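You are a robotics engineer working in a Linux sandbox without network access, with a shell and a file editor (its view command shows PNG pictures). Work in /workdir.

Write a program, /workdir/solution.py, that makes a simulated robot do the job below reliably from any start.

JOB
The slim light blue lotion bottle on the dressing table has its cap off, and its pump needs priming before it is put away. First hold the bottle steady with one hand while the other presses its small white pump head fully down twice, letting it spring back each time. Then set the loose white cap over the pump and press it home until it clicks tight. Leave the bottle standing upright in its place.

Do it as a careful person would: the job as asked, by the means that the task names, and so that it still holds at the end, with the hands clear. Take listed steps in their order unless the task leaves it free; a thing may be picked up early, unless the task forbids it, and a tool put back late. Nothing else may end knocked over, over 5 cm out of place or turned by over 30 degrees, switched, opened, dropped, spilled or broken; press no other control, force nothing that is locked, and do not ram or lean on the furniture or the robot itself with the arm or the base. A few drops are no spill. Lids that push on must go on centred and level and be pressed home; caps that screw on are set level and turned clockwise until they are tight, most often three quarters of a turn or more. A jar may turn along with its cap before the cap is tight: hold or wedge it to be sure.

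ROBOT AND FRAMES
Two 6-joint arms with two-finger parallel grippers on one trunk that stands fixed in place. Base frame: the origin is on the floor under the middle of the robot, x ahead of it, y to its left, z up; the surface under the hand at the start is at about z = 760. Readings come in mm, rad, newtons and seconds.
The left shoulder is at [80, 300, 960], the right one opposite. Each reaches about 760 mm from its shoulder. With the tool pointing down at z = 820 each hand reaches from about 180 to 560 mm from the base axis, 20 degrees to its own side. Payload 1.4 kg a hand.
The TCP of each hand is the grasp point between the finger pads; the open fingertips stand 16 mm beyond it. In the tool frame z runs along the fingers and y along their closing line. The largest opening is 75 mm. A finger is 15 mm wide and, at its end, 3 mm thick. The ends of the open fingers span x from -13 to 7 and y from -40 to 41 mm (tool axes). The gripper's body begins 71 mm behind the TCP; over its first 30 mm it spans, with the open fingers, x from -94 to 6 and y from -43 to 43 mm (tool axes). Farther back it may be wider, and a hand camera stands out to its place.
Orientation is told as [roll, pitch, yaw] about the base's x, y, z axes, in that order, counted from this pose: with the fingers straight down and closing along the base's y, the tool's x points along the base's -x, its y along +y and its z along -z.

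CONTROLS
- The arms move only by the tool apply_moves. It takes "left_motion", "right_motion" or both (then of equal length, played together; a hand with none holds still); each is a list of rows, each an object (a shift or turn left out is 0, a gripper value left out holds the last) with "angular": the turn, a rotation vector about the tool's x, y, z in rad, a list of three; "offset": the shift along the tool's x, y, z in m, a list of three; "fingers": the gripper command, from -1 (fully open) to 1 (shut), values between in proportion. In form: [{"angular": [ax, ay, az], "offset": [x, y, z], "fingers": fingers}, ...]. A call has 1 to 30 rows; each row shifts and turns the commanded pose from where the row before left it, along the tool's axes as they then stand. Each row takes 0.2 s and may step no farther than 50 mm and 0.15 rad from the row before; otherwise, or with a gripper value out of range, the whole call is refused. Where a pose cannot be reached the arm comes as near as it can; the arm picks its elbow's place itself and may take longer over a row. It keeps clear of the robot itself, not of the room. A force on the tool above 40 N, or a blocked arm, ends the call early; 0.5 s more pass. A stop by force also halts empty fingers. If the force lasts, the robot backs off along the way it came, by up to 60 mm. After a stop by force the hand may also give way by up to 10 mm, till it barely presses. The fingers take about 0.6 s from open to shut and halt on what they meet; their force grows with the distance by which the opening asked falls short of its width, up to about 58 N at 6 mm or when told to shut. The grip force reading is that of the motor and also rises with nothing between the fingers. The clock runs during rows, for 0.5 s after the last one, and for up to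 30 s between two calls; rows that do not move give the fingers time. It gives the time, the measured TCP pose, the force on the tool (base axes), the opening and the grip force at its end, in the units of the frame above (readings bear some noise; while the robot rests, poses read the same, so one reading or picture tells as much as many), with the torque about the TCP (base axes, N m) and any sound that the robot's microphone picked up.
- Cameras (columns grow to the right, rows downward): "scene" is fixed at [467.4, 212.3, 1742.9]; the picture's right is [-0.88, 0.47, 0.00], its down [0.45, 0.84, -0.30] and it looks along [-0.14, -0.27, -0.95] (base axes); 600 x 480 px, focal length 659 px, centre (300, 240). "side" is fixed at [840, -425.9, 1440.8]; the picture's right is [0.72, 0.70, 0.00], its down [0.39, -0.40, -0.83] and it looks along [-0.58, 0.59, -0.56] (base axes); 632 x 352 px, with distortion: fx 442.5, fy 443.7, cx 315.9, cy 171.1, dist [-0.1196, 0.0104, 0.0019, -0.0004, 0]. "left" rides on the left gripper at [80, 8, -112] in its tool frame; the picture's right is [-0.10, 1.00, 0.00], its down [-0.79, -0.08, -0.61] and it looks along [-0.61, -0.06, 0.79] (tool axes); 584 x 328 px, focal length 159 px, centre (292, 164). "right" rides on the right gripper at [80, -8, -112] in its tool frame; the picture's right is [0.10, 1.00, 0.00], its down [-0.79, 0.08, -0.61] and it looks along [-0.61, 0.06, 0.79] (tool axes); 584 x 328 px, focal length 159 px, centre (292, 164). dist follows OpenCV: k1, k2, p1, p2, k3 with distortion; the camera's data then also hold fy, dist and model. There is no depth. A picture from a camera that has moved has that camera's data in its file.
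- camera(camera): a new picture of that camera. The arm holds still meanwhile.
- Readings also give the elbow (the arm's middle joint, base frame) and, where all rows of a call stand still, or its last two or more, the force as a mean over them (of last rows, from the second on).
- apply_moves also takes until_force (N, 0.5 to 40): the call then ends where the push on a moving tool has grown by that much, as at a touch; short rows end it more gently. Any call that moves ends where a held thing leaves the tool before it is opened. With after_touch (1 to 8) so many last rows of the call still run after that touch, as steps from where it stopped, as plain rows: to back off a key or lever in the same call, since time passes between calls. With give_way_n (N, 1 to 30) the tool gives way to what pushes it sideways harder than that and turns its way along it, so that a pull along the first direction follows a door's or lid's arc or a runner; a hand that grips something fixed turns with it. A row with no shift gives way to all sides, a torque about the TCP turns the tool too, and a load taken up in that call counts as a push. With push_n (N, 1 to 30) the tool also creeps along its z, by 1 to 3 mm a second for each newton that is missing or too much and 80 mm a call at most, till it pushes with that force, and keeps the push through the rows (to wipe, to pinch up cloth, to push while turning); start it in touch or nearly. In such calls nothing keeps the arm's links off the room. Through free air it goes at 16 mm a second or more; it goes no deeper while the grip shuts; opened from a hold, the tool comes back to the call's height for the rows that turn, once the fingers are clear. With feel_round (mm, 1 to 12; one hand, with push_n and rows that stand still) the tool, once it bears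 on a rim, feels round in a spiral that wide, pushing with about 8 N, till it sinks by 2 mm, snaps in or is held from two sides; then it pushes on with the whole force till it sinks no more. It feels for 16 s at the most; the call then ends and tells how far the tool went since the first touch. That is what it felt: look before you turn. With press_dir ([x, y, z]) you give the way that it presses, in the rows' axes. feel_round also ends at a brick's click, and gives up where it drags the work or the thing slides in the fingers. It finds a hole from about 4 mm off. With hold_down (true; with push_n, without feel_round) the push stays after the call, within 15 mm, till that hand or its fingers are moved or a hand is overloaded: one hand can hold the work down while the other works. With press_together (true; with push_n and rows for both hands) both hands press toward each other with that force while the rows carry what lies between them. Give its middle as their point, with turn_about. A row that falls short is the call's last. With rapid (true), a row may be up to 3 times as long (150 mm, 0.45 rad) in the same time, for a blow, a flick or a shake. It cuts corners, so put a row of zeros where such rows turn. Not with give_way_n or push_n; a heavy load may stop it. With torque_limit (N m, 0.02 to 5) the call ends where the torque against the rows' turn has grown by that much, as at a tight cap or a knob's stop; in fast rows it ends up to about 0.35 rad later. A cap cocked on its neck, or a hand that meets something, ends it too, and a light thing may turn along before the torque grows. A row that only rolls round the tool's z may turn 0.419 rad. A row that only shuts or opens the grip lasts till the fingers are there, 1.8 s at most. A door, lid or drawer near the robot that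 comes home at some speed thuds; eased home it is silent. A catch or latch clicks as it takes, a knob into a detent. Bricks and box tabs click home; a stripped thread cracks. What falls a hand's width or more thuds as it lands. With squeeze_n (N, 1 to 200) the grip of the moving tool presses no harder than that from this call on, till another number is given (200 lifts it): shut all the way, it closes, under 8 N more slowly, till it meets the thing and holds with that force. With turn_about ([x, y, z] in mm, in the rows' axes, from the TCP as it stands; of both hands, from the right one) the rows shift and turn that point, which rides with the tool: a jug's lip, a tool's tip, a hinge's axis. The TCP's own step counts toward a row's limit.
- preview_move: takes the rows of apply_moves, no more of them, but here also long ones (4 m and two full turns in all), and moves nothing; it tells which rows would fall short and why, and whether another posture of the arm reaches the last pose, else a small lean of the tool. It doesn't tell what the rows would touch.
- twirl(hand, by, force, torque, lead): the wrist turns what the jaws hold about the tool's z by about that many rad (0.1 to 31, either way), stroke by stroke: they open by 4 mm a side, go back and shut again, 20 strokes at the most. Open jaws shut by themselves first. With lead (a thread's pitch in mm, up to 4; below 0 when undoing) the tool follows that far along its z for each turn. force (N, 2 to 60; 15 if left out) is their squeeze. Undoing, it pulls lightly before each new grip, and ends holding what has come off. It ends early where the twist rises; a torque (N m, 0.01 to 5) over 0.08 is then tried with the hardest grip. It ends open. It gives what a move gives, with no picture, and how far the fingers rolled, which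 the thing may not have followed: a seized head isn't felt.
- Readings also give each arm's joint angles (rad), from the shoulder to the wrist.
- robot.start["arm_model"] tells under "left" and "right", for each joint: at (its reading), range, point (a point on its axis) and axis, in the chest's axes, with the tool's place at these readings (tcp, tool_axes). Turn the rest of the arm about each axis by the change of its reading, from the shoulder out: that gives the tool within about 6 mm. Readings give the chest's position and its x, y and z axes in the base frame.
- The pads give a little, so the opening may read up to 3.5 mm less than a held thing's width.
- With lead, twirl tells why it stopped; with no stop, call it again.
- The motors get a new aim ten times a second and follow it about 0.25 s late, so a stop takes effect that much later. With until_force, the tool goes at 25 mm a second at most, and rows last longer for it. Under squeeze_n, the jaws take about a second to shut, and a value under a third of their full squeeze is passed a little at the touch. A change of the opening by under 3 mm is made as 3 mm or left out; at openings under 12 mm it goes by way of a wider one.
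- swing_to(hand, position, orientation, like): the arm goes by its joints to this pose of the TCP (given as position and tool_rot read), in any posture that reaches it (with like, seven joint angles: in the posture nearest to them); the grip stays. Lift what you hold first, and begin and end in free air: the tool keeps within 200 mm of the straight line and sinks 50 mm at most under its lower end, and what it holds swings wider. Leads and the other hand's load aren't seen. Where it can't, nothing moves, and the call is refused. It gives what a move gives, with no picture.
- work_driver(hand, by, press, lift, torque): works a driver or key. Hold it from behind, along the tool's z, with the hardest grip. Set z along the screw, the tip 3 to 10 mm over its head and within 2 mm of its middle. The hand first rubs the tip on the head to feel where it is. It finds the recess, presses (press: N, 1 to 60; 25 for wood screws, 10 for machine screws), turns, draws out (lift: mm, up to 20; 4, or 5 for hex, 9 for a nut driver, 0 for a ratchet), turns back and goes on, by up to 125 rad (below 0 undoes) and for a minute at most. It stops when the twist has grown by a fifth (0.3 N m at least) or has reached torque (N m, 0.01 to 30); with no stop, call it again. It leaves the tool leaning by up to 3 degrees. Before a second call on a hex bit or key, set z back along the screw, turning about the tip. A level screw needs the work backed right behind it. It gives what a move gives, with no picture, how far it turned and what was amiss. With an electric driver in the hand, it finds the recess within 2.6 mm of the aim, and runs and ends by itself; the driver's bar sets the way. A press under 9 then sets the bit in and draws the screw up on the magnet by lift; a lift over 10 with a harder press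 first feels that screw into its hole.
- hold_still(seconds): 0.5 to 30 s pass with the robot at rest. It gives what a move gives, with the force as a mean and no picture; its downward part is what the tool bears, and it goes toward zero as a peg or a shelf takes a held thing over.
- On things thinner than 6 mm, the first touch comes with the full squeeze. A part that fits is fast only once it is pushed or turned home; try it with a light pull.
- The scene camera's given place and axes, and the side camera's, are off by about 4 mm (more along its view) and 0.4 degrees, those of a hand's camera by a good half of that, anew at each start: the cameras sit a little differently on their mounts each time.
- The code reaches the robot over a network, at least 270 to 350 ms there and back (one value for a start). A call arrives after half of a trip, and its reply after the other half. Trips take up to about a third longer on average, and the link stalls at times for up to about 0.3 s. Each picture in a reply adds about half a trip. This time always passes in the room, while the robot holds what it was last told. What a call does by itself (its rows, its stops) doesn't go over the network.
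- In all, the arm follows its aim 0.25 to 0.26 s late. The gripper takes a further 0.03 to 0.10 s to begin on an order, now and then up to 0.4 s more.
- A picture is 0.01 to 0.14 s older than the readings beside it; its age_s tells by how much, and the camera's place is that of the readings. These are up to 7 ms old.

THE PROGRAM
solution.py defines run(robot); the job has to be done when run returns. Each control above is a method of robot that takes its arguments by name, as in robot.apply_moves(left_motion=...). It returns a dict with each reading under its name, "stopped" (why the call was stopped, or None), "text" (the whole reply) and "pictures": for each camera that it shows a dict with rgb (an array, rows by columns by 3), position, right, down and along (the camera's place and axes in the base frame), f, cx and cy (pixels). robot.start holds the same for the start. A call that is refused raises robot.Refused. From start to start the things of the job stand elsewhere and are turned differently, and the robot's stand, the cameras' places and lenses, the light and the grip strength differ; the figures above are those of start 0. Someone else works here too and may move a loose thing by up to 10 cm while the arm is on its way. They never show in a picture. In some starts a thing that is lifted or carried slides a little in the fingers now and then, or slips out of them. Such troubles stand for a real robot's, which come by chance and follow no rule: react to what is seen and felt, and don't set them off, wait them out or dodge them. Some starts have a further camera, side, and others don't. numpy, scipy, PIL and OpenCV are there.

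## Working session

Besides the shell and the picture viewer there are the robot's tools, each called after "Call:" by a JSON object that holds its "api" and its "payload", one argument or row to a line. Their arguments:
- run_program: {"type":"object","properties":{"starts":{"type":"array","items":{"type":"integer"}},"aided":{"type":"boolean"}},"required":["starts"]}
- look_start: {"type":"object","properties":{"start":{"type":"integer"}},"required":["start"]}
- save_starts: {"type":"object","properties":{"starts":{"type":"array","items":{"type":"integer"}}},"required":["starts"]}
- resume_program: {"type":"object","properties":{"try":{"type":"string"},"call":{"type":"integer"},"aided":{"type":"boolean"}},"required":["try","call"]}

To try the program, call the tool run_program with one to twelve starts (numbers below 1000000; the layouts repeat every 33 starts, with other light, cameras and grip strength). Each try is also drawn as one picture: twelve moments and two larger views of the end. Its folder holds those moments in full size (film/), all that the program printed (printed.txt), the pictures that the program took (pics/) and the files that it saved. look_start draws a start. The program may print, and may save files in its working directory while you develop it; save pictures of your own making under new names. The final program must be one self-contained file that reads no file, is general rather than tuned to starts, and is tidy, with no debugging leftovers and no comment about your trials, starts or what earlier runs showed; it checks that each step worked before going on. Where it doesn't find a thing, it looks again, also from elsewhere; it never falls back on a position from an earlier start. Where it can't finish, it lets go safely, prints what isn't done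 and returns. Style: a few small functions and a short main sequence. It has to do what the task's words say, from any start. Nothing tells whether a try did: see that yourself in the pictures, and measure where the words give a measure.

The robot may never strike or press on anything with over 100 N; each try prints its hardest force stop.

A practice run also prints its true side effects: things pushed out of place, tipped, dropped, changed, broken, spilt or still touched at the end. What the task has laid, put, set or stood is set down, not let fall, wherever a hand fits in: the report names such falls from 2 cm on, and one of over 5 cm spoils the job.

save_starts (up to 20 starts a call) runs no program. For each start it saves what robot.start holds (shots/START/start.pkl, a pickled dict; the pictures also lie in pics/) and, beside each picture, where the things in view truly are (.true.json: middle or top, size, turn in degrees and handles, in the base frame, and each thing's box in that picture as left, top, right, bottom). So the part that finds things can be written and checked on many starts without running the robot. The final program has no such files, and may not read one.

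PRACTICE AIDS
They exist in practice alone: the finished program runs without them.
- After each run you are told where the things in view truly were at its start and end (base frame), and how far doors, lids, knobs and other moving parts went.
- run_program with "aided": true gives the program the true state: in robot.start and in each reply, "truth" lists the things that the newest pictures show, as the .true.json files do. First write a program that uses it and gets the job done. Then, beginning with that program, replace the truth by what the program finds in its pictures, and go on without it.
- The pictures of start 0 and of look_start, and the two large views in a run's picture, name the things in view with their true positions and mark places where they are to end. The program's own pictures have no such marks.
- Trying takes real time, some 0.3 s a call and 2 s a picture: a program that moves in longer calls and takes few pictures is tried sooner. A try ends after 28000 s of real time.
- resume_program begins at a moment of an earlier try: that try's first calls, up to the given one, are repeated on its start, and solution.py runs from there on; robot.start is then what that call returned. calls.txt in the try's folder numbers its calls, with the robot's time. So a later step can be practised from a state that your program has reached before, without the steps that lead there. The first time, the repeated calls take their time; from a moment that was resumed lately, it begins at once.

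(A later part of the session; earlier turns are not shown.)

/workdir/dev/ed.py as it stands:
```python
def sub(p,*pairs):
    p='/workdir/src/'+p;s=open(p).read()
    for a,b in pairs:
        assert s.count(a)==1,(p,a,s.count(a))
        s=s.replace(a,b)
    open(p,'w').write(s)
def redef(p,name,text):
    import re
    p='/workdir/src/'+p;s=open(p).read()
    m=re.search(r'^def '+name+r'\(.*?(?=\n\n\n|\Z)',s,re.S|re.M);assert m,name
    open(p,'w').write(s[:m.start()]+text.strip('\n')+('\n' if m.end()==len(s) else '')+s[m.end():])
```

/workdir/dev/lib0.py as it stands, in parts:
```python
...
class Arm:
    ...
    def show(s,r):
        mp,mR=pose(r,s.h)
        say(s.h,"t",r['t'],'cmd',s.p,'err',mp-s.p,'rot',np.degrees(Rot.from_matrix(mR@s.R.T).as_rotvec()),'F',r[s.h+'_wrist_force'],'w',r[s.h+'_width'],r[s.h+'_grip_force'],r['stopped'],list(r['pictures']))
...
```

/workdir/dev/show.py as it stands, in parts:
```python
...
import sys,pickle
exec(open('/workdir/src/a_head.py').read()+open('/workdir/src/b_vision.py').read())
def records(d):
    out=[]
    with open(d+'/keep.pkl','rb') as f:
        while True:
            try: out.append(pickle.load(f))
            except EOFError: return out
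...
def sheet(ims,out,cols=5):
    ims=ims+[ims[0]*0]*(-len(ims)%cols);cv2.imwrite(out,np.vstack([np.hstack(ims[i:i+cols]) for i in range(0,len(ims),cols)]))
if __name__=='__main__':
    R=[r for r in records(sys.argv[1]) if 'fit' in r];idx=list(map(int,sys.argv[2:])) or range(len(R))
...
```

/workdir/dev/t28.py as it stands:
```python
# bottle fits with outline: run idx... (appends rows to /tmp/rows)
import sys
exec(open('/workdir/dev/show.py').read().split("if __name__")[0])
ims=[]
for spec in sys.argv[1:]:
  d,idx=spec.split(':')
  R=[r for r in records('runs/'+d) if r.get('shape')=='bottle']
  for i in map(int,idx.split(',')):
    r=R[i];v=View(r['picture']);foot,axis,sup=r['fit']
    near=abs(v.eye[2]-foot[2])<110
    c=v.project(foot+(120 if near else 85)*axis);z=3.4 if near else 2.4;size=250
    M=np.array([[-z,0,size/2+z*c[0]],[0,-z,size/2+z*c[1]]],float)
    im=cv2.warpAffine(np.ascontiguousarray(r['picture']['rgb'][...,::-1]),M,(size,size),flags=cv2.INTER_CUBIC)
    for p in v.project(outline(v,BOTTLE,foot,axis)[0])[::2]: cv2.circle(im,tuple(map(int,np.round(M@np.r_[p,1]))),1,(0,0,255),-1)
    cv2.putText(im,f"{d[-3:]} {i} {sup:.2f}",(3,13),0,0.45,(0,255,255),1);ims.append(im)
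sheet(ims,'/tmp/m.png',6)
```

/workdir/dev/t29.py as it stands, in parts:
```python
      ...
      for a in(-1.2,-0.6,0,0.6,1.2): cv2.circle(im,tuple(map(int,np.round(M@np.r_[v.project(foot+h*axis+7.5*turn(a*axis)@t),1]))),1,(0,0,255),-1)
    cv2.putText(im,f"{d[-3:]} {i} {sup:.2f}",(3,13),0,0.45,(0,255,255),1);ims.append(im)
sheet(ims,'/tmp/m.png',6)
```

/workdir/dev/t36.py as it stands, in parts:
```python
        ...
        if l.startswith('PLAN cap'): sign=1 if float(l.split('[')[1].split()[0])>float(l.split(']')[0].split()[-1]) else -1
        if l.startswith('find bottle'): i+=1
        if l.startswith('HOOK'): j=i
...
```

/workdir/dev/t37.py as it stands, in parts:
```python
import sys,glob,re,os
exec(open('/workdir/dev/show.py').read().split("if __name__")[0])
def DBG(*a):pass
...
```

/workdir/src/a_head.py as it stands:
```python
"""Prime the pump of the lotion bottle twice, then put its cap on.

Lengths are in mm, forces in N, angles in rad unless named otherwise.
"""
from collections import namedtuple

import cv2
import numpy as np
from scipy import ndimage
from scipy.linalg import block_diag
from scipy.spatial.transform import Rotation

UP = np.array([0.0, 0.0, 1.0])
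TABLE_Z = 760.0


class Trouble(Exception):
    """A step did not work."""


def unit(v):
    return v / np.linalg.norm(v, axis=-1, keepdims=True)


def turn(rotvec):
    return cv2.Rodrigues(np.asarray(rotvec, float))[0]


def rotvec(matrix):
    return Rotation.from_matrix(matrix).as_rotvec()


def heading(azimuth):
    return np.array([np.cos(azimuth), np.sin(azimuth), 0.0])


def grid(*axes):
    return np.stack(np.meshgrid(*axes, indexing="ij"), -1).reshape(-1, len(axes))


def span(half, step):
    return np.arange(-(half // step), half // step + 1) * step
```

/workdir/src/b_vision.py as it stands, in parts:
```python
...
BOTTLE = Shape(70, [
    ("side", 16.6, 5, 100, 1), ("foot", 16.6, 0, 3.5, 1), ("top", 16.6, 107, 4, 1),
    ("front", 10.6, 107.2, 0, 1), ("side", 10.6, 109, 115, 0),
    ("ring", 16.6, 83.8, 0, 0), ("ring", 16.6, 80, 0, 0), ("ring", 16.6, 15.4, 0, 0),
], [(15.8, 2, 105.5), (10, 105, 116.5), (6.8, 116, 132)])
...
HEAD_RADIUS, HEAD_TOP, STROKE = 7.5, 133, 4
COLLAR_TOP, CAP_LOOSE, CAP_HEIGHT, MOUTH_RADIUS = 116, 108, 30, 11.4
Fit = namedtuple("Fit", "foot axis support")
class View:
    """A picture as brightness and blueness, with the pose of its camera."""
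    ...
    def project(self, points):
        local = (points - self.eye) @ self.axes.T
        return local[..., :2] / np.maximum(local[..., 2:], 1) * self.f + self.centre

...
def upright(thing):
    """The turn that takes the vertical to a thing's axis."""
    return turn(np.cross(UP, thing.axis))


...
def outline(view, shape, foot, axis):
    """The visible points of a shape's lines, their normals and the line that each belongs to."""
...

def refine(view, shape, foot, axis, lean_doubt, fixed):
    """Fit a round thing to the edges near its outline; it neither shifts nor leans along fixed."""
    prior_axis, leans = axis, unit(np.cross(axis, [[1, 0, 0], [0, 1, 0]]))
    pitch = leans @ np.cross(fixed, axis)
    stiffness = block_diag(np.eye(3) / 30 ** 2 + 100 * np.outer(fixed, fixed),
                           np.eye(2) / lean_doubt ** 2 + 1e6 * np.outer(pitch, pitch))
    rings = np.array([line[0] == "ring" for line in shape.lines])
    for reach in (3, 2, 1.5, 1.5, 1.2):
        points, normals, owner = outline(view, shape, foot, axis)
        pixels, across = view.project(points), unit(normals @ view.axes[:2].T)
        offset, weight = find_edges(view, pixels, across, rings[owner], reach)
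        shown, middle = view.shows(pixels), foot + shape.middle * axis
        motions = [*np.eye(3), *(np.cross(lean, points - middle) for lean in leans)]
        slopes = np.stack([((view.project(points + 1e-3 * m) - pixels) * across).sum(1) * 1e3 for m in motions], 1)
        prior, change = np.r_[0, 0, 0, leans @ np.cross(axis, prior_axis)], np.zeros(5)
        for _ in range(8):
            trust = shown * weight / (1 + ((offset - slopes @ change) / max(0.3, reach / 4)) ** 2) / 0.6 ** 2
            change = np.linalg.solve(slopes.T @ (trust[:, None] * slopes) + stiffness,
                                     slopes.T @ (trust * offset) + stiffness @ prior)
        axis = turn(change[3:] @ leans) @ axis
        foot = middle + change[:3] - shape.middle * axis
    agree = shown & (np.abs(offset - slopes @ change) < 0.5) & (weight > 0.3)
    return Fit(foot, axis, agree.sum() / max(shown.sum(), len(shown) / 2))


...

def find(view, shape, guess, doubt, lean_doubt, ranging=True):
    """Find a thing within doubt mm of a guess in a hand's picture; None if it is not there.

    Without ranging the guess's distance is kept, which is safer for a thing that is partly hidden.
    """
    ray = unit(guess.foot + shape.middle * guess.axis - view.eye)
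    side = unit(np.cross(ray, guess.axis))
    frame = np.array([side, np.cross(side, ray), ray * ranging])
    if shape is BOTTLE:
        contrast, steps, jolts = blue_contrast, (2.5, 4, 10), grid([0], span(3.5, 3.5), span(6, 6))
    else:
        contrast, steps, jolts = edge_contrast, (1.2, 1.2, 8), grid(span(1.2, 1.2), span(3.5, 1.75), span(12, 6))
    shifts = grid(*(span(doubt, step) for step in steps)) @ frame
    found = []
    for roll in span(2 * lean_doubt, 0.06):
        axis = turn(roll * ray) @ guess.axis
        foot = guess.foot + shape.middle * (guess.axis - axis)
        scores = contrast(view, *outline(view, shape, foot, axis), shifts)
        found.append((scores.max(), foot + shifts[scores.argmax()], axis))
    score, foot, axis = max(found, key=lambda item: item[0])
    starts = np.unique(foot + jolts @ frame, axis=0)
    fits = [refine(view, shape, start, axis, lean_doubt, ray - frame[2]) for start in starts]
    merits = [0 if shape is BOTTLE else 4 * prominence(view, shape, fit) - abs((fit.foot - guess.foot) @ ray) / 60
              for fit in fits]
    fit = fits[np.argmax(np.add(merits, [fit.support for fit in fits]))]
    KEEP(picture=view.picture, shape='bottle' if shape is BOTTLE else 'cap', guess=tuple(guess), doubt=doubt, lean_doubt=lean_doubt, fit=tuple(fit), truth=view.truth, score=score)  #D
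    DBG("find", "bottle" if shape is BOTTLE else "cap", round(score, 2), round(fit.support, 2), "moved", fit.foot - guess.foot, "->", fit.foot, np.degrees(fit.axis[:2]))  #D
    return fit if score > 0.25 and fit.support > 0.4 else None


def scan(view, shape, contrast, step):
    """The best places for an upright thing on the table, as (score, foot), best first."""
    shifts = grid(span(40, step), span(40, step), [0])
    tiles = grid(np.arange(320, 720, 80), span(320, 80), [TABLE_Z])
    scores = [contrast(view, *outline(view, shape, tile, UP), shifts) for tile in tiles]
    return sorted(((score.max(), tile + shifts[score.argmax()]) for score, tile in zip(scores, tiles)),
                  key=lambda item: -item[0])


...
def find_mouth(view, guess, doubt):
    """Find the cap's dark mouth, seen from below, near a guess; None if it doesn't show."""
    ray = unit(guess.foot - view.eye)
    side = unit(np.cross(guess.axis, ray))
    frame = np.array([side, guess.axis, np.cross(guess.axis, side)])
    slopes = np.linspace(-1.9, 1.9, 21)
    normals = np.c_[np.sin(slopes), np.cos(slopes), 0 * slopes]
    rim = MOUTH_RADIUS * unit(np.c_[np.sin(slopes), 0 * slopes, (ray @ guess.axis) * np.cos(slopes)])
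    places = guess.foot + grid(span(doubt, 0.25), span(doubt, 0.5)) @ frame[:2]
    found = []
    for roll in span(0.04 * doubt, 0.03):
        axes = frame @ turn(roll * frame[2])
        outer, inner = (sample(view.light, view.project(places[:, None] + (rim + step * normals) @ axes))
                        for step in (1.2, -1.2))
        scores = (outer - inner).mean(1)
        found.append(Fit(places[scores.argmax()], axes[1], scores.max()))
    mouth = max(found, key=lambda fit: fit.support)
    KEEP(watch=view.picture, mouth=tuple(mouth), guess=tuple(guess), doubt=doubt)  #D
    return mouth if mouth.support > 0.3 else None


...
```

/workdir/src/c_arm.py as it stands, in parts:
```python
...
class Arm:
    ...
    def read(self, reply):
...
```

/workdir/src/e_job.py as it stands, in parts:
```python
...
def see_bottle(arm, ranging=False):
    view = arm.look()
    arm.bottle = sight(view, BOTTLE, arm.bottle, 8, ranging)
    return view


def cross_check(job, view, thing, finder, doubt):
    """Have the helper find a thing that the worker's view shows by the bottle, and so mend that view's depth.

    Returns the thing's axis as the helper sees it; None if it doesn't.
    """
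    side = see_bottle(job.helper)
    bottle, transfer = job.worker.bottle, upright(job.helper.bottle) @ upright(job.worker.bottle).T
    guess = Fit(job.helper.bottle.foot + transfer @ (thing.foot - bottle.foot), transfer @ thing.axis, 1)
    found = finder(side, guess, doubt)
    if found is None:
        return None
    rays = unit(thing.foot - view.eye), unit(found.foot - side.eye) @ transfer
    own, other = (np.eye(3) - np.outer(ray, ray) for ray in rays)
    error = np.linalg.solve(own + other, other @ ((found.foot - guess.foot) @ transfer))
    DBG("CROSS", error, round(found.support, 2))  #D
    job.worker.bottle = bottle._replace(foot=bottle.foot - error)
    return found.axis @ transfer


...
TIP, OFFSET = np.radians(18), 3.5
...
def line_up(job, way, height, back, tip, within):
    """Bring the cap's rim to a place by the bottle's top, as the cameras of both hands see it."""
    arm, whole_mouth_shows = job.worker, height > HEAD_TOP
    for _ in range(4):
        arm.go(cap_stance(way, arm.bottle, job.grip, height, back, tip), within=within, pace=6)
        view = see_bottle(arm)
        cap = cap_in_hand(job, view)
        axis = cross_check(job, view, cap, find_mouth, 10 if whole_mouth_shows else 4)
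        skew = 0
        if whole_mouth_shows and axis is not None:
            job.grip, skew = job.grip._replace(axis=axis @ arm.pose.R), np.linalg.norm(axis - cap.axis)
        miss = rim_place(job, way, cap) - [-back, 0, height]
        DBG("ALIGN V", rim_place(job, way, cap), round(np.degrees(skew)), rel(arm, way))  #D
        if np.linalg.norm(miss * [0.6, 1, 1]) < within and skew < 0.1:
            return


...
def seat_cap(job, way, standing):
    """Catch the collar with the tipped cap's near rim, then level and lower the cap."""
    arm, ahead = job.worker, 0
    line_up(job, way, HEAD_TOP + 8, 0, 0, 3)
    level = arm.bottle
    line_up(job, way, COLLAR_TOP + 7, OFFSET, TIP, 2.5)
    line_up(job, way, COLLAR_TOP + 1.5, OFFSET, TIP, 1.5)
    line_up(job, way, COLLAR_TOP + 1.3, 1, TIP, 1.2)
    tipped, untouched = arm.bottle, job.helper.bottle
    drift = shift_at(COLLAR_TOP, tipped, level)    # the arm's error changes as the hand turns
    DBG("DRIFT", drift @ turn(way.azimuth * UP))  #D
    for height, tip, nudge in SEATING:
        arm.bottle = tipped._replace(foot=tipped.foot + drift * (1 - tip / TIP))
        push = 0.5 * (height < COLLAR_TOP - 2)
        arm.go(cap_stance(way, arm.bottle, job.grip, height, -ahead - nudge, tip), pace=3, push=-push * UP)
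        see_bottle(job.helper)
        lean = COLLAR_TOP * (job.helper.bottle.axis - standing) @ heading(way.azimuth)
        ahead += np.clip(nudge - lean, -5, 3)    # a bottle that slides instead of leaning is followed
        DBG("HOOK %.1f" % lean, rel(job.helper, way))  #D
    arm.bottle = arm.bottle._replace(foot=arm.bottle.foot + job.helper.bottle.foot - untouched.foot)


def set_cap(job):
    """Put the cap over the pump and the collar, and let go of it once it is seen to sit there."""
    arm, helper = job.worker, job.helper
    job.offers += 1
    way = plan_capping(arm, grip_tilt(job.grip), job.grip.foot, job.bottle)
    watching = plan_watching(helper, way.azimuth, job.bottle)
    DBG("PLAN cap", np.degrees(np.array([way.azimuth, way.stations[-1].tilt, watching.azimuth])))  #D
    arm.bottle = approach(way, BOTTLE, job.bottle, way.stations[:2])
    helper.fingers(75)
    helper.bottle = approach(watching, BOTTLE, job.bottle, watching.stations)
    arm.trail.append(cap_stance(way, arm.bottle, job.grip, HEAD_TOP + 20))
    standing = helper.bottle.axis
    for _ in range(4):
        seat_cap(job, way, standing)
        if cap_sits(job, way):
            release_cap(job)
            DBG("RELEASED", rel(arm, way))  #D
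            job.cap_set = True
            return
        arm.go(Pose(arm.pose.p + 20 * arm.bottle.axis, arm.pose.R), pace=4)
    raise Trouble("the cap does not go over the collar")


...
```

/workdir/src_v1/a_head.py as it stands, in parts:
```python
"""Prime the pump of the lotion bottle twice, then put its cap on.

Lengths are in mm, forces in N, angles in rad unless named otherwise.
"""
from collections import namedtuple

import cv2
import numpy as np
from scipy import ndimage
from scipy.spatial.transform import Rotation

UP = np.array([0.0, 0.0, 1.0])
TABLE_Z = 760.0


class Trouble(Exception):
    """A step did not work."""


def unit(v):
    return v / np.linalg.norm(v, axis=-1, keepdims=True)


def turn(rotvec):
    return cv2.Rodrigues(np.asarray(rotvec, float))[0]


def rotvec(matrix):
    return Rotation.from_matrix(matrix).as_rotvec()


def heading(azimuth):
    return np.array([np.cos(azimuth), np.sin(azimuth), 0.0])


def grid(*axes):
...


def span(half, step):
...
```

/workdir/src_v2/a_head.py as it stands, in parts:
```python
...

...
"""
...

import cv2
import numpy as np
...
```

View /tmp/m.png

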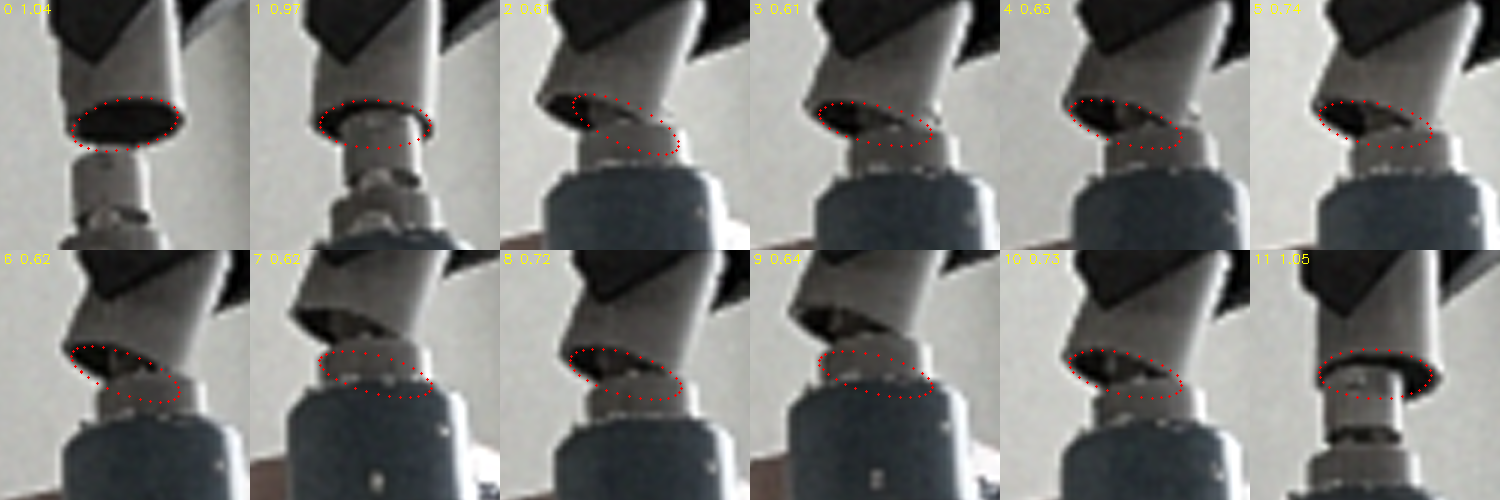

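```bash
cd /workdir && python3 - <<'E'
import re
i=-1;o=[];f=False
for l in open('runs/034_start107/log.txt'):
    if l.startswith('PLAN cap'): f=True
    if l.startswith('find bottle'):
        i+=1
        if f and len(o)<12: o.append(i);print(i,re.sub(' +',' ',l[12:]).strip())
import os
os.system(f"python3 dev/t28.py 034_start107:{o[0]},{o[1]},{o[4]},{o[6]},{o[8]},{o[10]}")
E
```

```text
15 0.72 0.82 moved [ 8. 0.6 14.1] -> [547. -11.4 774.1] [-2.8 -0.4]
16 0.77 0.81 moved [-3.2 0.2 0.4] -> [543.8 -11.2 774.4] [-3.8 -1. ]
17 0.56 0.8 moved [ -2.1 -17.7 -2. ] -> [536.9 -29.7 758. ] [ 0.1 -0.2]
18 0.72 0.66 moved [1.4 9. 1.3] -> [538.3 -20.7 759.3] [ 0.3 -0.8]
19 0.76 0.84 moved [-3. 3.8 -0.8] -> [540.8 -7.4 773.6] [-3.8 -1.1]
20 0.71 0.62 moved [0.5 0.2 0.1] -> [538.9 -20.5 759.4] [-0.7 -1.4]
21 0.74 0.58 moved [-2.9 0.5 -3.2] -> [543.1 -5.4 765.4] [-3.7 -1.2]
22 0.72 0.62 moved [-0.5 -0.3 -0.1] -> [538.4 -20.8 759.3] [ 0.3 -0.8]
23 0.85 0.57 moved [1.7 1.1 6.3] -> [546.8 -2.6 772.1] [-3.7 -1.2]
24 0.73 0.59 moved [0.6 0.9 3.8] -> [539. -20. 763.1] [ 0.4 -0.8]
25 0.88 0.54 moved [-2.3 2.8 -0.8] -> [543.7 0. 771.8] [-3.1 -2.1]
26 0.72 0.63 moved [ 0.4 -0.2 -3.8] -> [539.4 -20.1 759.3] [ 0.3 -0.8]
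```

View /tmp/m.png

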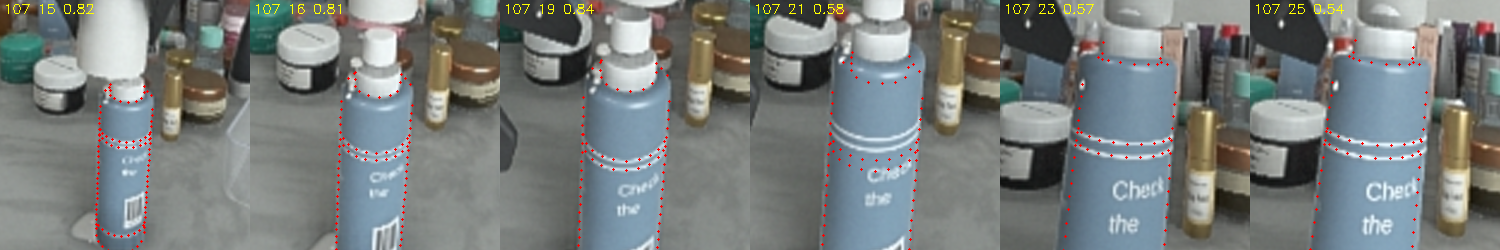

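```bash
cd /workdir && cat > dev/t38.py <<'E'
import sys
exec(open('/workdir/dev/show.py').read().split("if __name__")[0])
ims=[]
for spec in sys.argv[1:]:
  d,idx=spec.split(':')
  R=[r for r in records('runs/'+d) if r.get('shape')=='bottle']
  for i in map(int,idx.split(',')):
    r=R[i];v=View(r['picture']);foot,axis,sup=r['fit']
    c=v.project(foot+62*axis);z=3.2;W,H=220,480
    M=np.array([[-z,0,W/2+z*c[0]],[0,-z,H/2+z*c[1]]],float)
    im=cv2.warpAffine(np.ascontiguousarray(r['picture']['rgb'][...,::-1]),M,(W,H),flags=cv2.INTER_CUBIC)
    for p in v.project(outline(v,BOTTLE,foot,axis)[0])[::2]: cv2.circle(im,tuple(map(int,np.round(M@np.r_[p,1]))),1,(0,0,255),-1)
    cv2.putText(im,f"{d[-3:]} {i} {sup:.2f}",(3,13),0,0.45,(0,255,255),1);ims.append(im)
sheet(ims,'/tmp/m.png',6)
E
python3 dev/t38.py 034_start107:18,22,24,19,21,23
```

```text
(no output)
```

View /tmp/m.png

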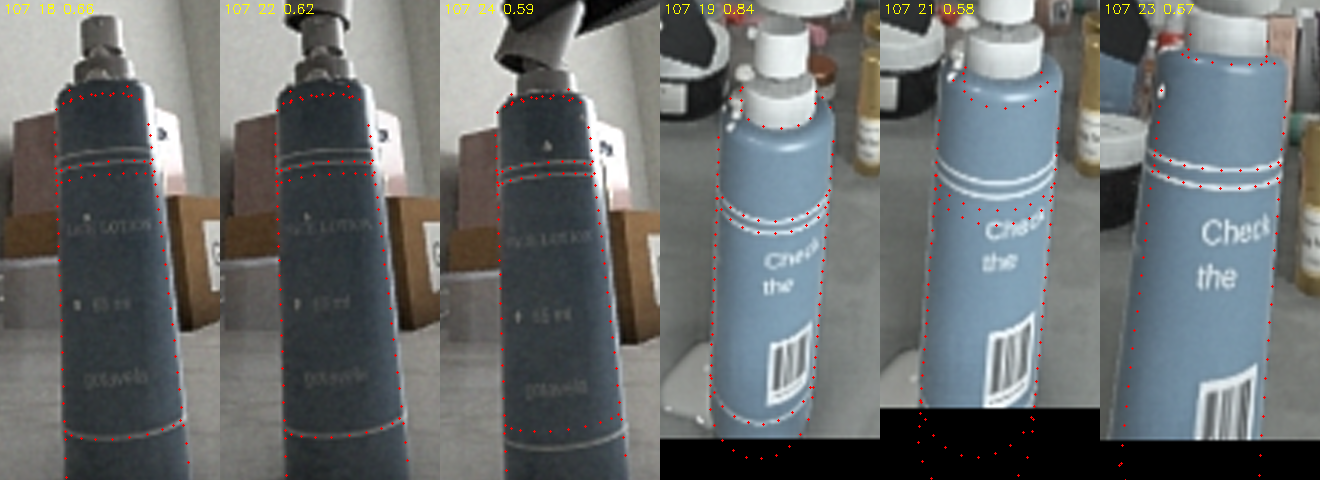

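```bash
cd /workdir && cat > dev/t39.py <<'E'
import sys,glob,re,os
src=open('/workdir/dev/show.py').read().split("if __name__")[0]
exec(src)
def DBG(*a):pass
def KEEP(**k):pass
code=open('/workdir/src/b_vision.py').read()
code=code[code.index('def find(view'):code.index('def scan(')].replace('def find(','def find2(').replace('grid([0], span(3.5, 3.5), span(6, 6))','grid([0], span(4, 2), span(12, 6))')
exec(code)
n=0;out=[]
for d in sorted(glob.glob('runs/'+sys.argv[1]+'*')):
    R=[r for r in records(d) if r.get('shape')=='bottle']
    for i,r in enumerate(R[:70]):
        g,f=Fit(*r['guess']),Fit(*r['fit']);v=View(r['picture']);v.truth=None
        ray=unit(g.foot+70*g.axis-v.eye)
        if r['doubt']==8 and abs((f.foot+70*f.axis-g.foot-70*g.axis)@ray)<0.02: continue
        n+=1
        if f.support>0.82: continue
        b=find2(v,BOTTLE,g,r['doubt'],r['lean_doubt'])
        if b and np.linalg.norm(b.foot+110*b.axis-f.foot-110*f.axis)>2.5:
            print(f"{d[5:8]}/{d[-3:]}:{i} D{r['doubt']} {f.support:.2f}>{b.support:.2f} {(b.foot+70*b.axis-f.foot-70*f.axis)@ray:.0f}",end='; ')
print(n)
E
(python3 dev/t39.py 03[01] > /tmp/a.txt &  python3 dev/t39.py 03[234] > /tmp/b.txt; wait); cat /tmp/a.txt /tmp/b.txt
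```

```text
030/113:20 D8 0.73>0.78 -3; 030/113:26 D8 0.61>0.89 -4; 030/113:35 D8 0.60>0.79 3; 031/101:22 D8 0.71>0.83 -4; 031/101:24 D8 0.79>0.89 -2; 031/101:25 D8 0.77>0.76 3; 031/101:37 D8 0.50>0.83 6; 031/101:42 D8 0.79>0.83 -2; 031/101:46 D8 0.73>0.87 -2; 031/101:50 D8 0.76>0.85 -2; 031/101:56 D8 0.72>0.79 -2; 031/101:57 D8 0.56>0.87 5; 031/101:58 D8 0.67>0.82 4; 031/101:60 D8 0.77>0.87 -4; 031/101:62 D8 0.79>0.87 -3; 031/101:66 D8 0.79>0.88 -2; 031/101:68 D8 0.75>0.86 -3; 031/103:21 D8 0.69>0.79 -3; 031/105:21 D8 0.70>0.85 -3; 031/105:32 D8 0.57>0.66 -3; 031/105:33 D8 0.58>0.69 -2; 031/110:22 D8 0.74>0.84 -3; 031/110:31 D8 0.54>0.76 4; 031/115:27 D8 0.73>0.80 3; 031/115:31 D8 0.75>0.79 3; 031/115:38 D8 0.48>0.76 6; 031/115:46 D8 0.59>0.70 13; 031/118:19 D8 0.72>0.79 3; 031/118:27 D8 0.73>0.85 2; 031/118:34 D8 0.69>0.70 5; 031/118:42 D8 0.61>0.68 5; 031/120:1 D20 0.77>0.83 -1; 031/120:6 D8 0.77>0.82 -1; 031/120:22 D8 0.63>0.88 -8; 031/120:24 D8 0.67>0.82 -4; 031/122:3 D20 0.74>0.74 -5; 031/122:5 D8 0.70>0.76 -6; 031/122:23 D8 0.57>0.85 6; 031/122:44 D8 0.73>0.74 -4; 031/122:46 D8 0.59>0.73 13; 419
032/101:36 D8 0.67>0.82 2; 032/104:19 D8 0.72>0.81 5; 032/104:21 D8 0.79>0.77 -3; 032/104:40 D8 0.69>0.82 2; 032/106:20 D8 0.70>0.79 -4; 032/106:22 D8 0.60>0.80 -7; 032/106:24 D8 0.47>0.79 -6; 032/106:26 D8 0.73>0.76 -3; 032/106:41 D8 0.69>0.78 -3; 032/115:21 D8 0.48>0.84 -8; 032/115:36 D8 0.52>0.75 -3; 032/115:37 D8 0.59>0.76 -4; 032/115:41 D8 0.58>0.80 -6; 032/115:43 D8 0.69>0.80 -3; 032/115:64 D20 0.65>0.67 -1; 032/115:65 D12 0.63>0.66 -8; 033/101:37 D8 0.73>0.84 3; 033/101:39 D8 0.80>0.88 -2; 033/101:47 D8 0.71>0.73 3; 033/101:48 D8 0.72>0.77 1; 033/101:58 D8 0.77>0.89 -3; 033/102:24 D8 0.71>0.83 -3; 033/102:51 D8 0.74>0.74 -4; 033/107:18 D20 0.67>0.70 -4; 033/107:19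 D8 0.74>0.81 -3; 033/107:20 D8 0.65>0.72 4; 033/107:21 D8 0.75>0.81 -5; 033/107:22 D8 0.64>0.70 -5; 033/107:24 D8 0.63>0.70 -5; 033/107:25 D8 0.64>0.90 -4; 033/107:26 D8 0.63>0.70 -4; 033/107:28 D8 0.67>0.69 -5; 033/107:30 D8 0.65>0.69 -4; 033/107:32 D8 0.60>0.67 5; 033/107:33 D8 0.61>0.68 -5; 033/107:34 D8 0.60>0.69 5; 033/107:35 D8 0.69>0.70 -5; 033/107:37 D8 0.65>0.67 -5; 033/107:39 D8 0.66>0.70 4; 033/107:41 D8 0.66>0.74 5; 033/107:42 D8 0.69>0.88 -3; 033/107:43 D8 0.67>0.70 -4; 033/107:45 D8 0.66>0.70 -4; 033/107:47 D8 0.71>0.71 -4; 033/107:57 D8 0.63>0.79 -2; 033/107:61 D8 0.77>0.88 -3; 033/107:63 D8 0.68>0.85 -5; 033/108:1 D20 0.78>0.83 1; 033/108:26 D8 0.70>0.74 -6; 033/108:28 D8 0.69>0.76 -3; 033/108:30 D8 0.72>0.74 -2; 033/108:45 D8 0.54>0.74 -2; 033/109:3 D20 0.76>0.76 -2; 033/109:45 D8 0.53>0.68 7; 033/111:23 D8 0.46>0.76 9; 033/111:25 D8 0.54>0.75 5; 033/111:27 D8 0.67>0.70 4; 033/111:42 D8 0.51>0.68 6; 033/111:44 D8 0.58>0.72 5; 033/111:48 D8 0.51>0.76 7; 033/111:65 D8 0.58>0.70 6; 033/111:67 D8 0.66>0.70 3; 033/111:69 D8 0.46>0.71 7; 034/101:29 D8 0.69>0.81 -3; 034/101:30 D8 0.69>0.71 -6; 034/101:35 D8 0.67>0.73 -3; 034/107:18 D20 0.66>0.71 -12; 034/107:20 D8 0.62>0.66 -13; 034/107:21 D8 0.58>0.85 -10; 034/107:22 D8 0.62>0.68 -9; 034/107:23 D8 0.57>0.83 -10; 034/107:24 D8 0.59>0.66 -9; 034/107:25 D8 0.54>0.87 -8; 034/107:26 D8 0.63>0.68 -14; 034/107:27 D8 0.47>0.88 -6; 034/107:28 D8 0.55>0.68 -14; 034/107:29 D8 0.50>0.85 -5; 034/107:30 D8 0.55>0.65 -14; 034/107:31 D8 0.65>0.83 -4; 034/107:32 D8 0.60>0.68 -14; 034/107:34 D8 0.59>0.71 -13; 034/107:35 D8 0.62>0.85 -4; 034/107:38 D8 0.62>0.68 -13; 034/107:39 D8 0.60>0.83 -3; 034/107:40 D8 0.56>0.66 -14; 034/107:41 D8 0.60>0.68 -14; 034/107:42 D8 0.53>0.66 -12; 034/107:43 D8 0.63>0.66 -13; 034/107:44 D8 0.53>0.61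 -9; 034/107:45 D8 0.54>0.67 -9; 034/107:46 D8 0.59>0.80 -9; 034/107:47 D8 0.56>0.73 -12; 034/107:48 D8 0.49>0.88 -8; 034/107:49 D8 0.61>0.67 -9; 034/107:50 D8 0.63>0.87 -7; 034/107:51 D8 0.64>0.70 -9; 034/107:52 D8 0.62>0.84 -7; 034/107:53 D8 0.63>0.69 -9; 034/107:55 D8 0.68>0.68 -9; 034/107:56 D8 0.59>0.85 -7; 034/107:57 D8 0.62>0.80 -9; 034/107:59 D8 0.59>0.76 -9; 034/107:61 D8 0.61>0.74 -9; 034/107:63 D8 0.61>0.75 -9; 034/107:64 D8 0.66>0.79 3; 034/107:65 D8 0.62>0.70 -13; 034/107:66 D8 0.71>0.86 3; 034/107:67 D8 0.61>0.74 -9; 034/107:69 D8 0.66>0.78 -9; 034/111:23 D8 0.53>0.77 11; 034/111:25 D8 0.60>0.70 5; 034/111:36 D8 0.64>0.72 6; 034/112:1 D20 0.71>0.72 -4; 034/112:7 D8 0.56>0.85 -6; 034/112:24 D8 0.68>0.81 -4; 034/112:28 D8 0.67>0.81 -3; 034/112:30 D8 0.78>0.84 -2; 034/112:34 D8 0.66>0.72 0; 034/112:37 D8 0.58>0.69 -6; 034/112:39 D8 0.69>0.81 -3; 034/114:19 D8 0.72>0.78 -3; 034/114:36 D8 0.59>0.77 4; 937
```

```bash
cd /workdir && python3 - <<'E'
exec(open('/workdir/dev/ed.py').read())
sub('b_vision.py',('grid([0], span(3.5, 3.5), span(6, 6))','grid([0], span(4, 2), span(12, 6))'))
redef('e_job.py','cross_check','''def cross_check(job, view, thing, finder, doubt):
    """Have the helper find a thing that the worker brings to the bottle, and so mend the worker's depth and height.

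    Returns the thing's axis as the helper sees it; None if it doesn't.
    """
    side = see_bottle(job.helper)
    bottle, transfer = job.worker.bottle, upright(job.helper.bottle) @ upright(job.worker.bottle).T
    guess = Fit(job.helper.bottle.foot + transfer @ (thing.foot - bottle.foot), transfer @ thing.axis, 1)
    found = finder(side, guess, doubt)
    if found is None:
        return None
    error, ray = (found.foot - guess.foot) @ transfer, (found.foot - side.eye) @ transfer
    across = np.cross(thing.foot - view.eye, bottle.axis)
    error -= ray * (error @ across) / (ray @ across)
    DBG("CROSS", error, round(found.support, 2))  #D
    job.worker.bottle = bottle._replace(foot=bottle.foot - error)
    return found.axis @ transfer
''')
sub('e_job.py',('''    line_up(job, way, HEAD_TOP + 8, 0, 0, 3)
    level = arm.bottle
    line_up(job, way, COLLAR_TOP + 7, OFFSET, TIP, 2.5)
''','''    line_up(job, way, HEAD_TOP + 10, 0, 0, 4)
    level = arm.bottle
    line_up(job, way, HEAD_TOP + 10, OFFSET, TIP, 3)
    line_up(job, way, COLLAR_TOP + 7, OFFSET, TIP, 2.5)
'''),('10 if whole_mouth_shows else 4)','12 if whole_mouth_shows else 5)'))
sub('b_vision.py',('span(0.04 * doubt, 0.03)','span(0.033 * doubt, 0.03)'))
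E
./mk.sh src/d_plan.py src/e_job.py; grep -n "def line_up" -A18 src/e_job.py | grep -v '#D' | tail -14
```

```text
335-        arm.go(cap_stance(way, arm.bottle, job.grip, height, back, tip), within=within, pace=6)
336-        view = see_bottle(arm)
337-        cap = cap_in_hand(job, view)
338-        axis = cross_check(job, view, cap, find_mouth, 12 if whole_mouth_shows else 5)
339-        skew = 0
340-        if whole_mouth_shows and axis is not None:
341-            job.grip, skew = job.grip._replace(axis=axis @ arm.pose.R), np.linalg.norm(axis - cap.axis)
342-        miss = rim_place(job, way, cap) - [-back, 0, height]
344-        if np.linalg.norm(miss * [0.6, 1, 1]) < within and skew < 0.1:
345-            return
346-
347-
348-def cap_sits(job, way):
349-    """Whether the worker sees the cap's rim down at its seat, and the helper sees none at the collar's top."""
```

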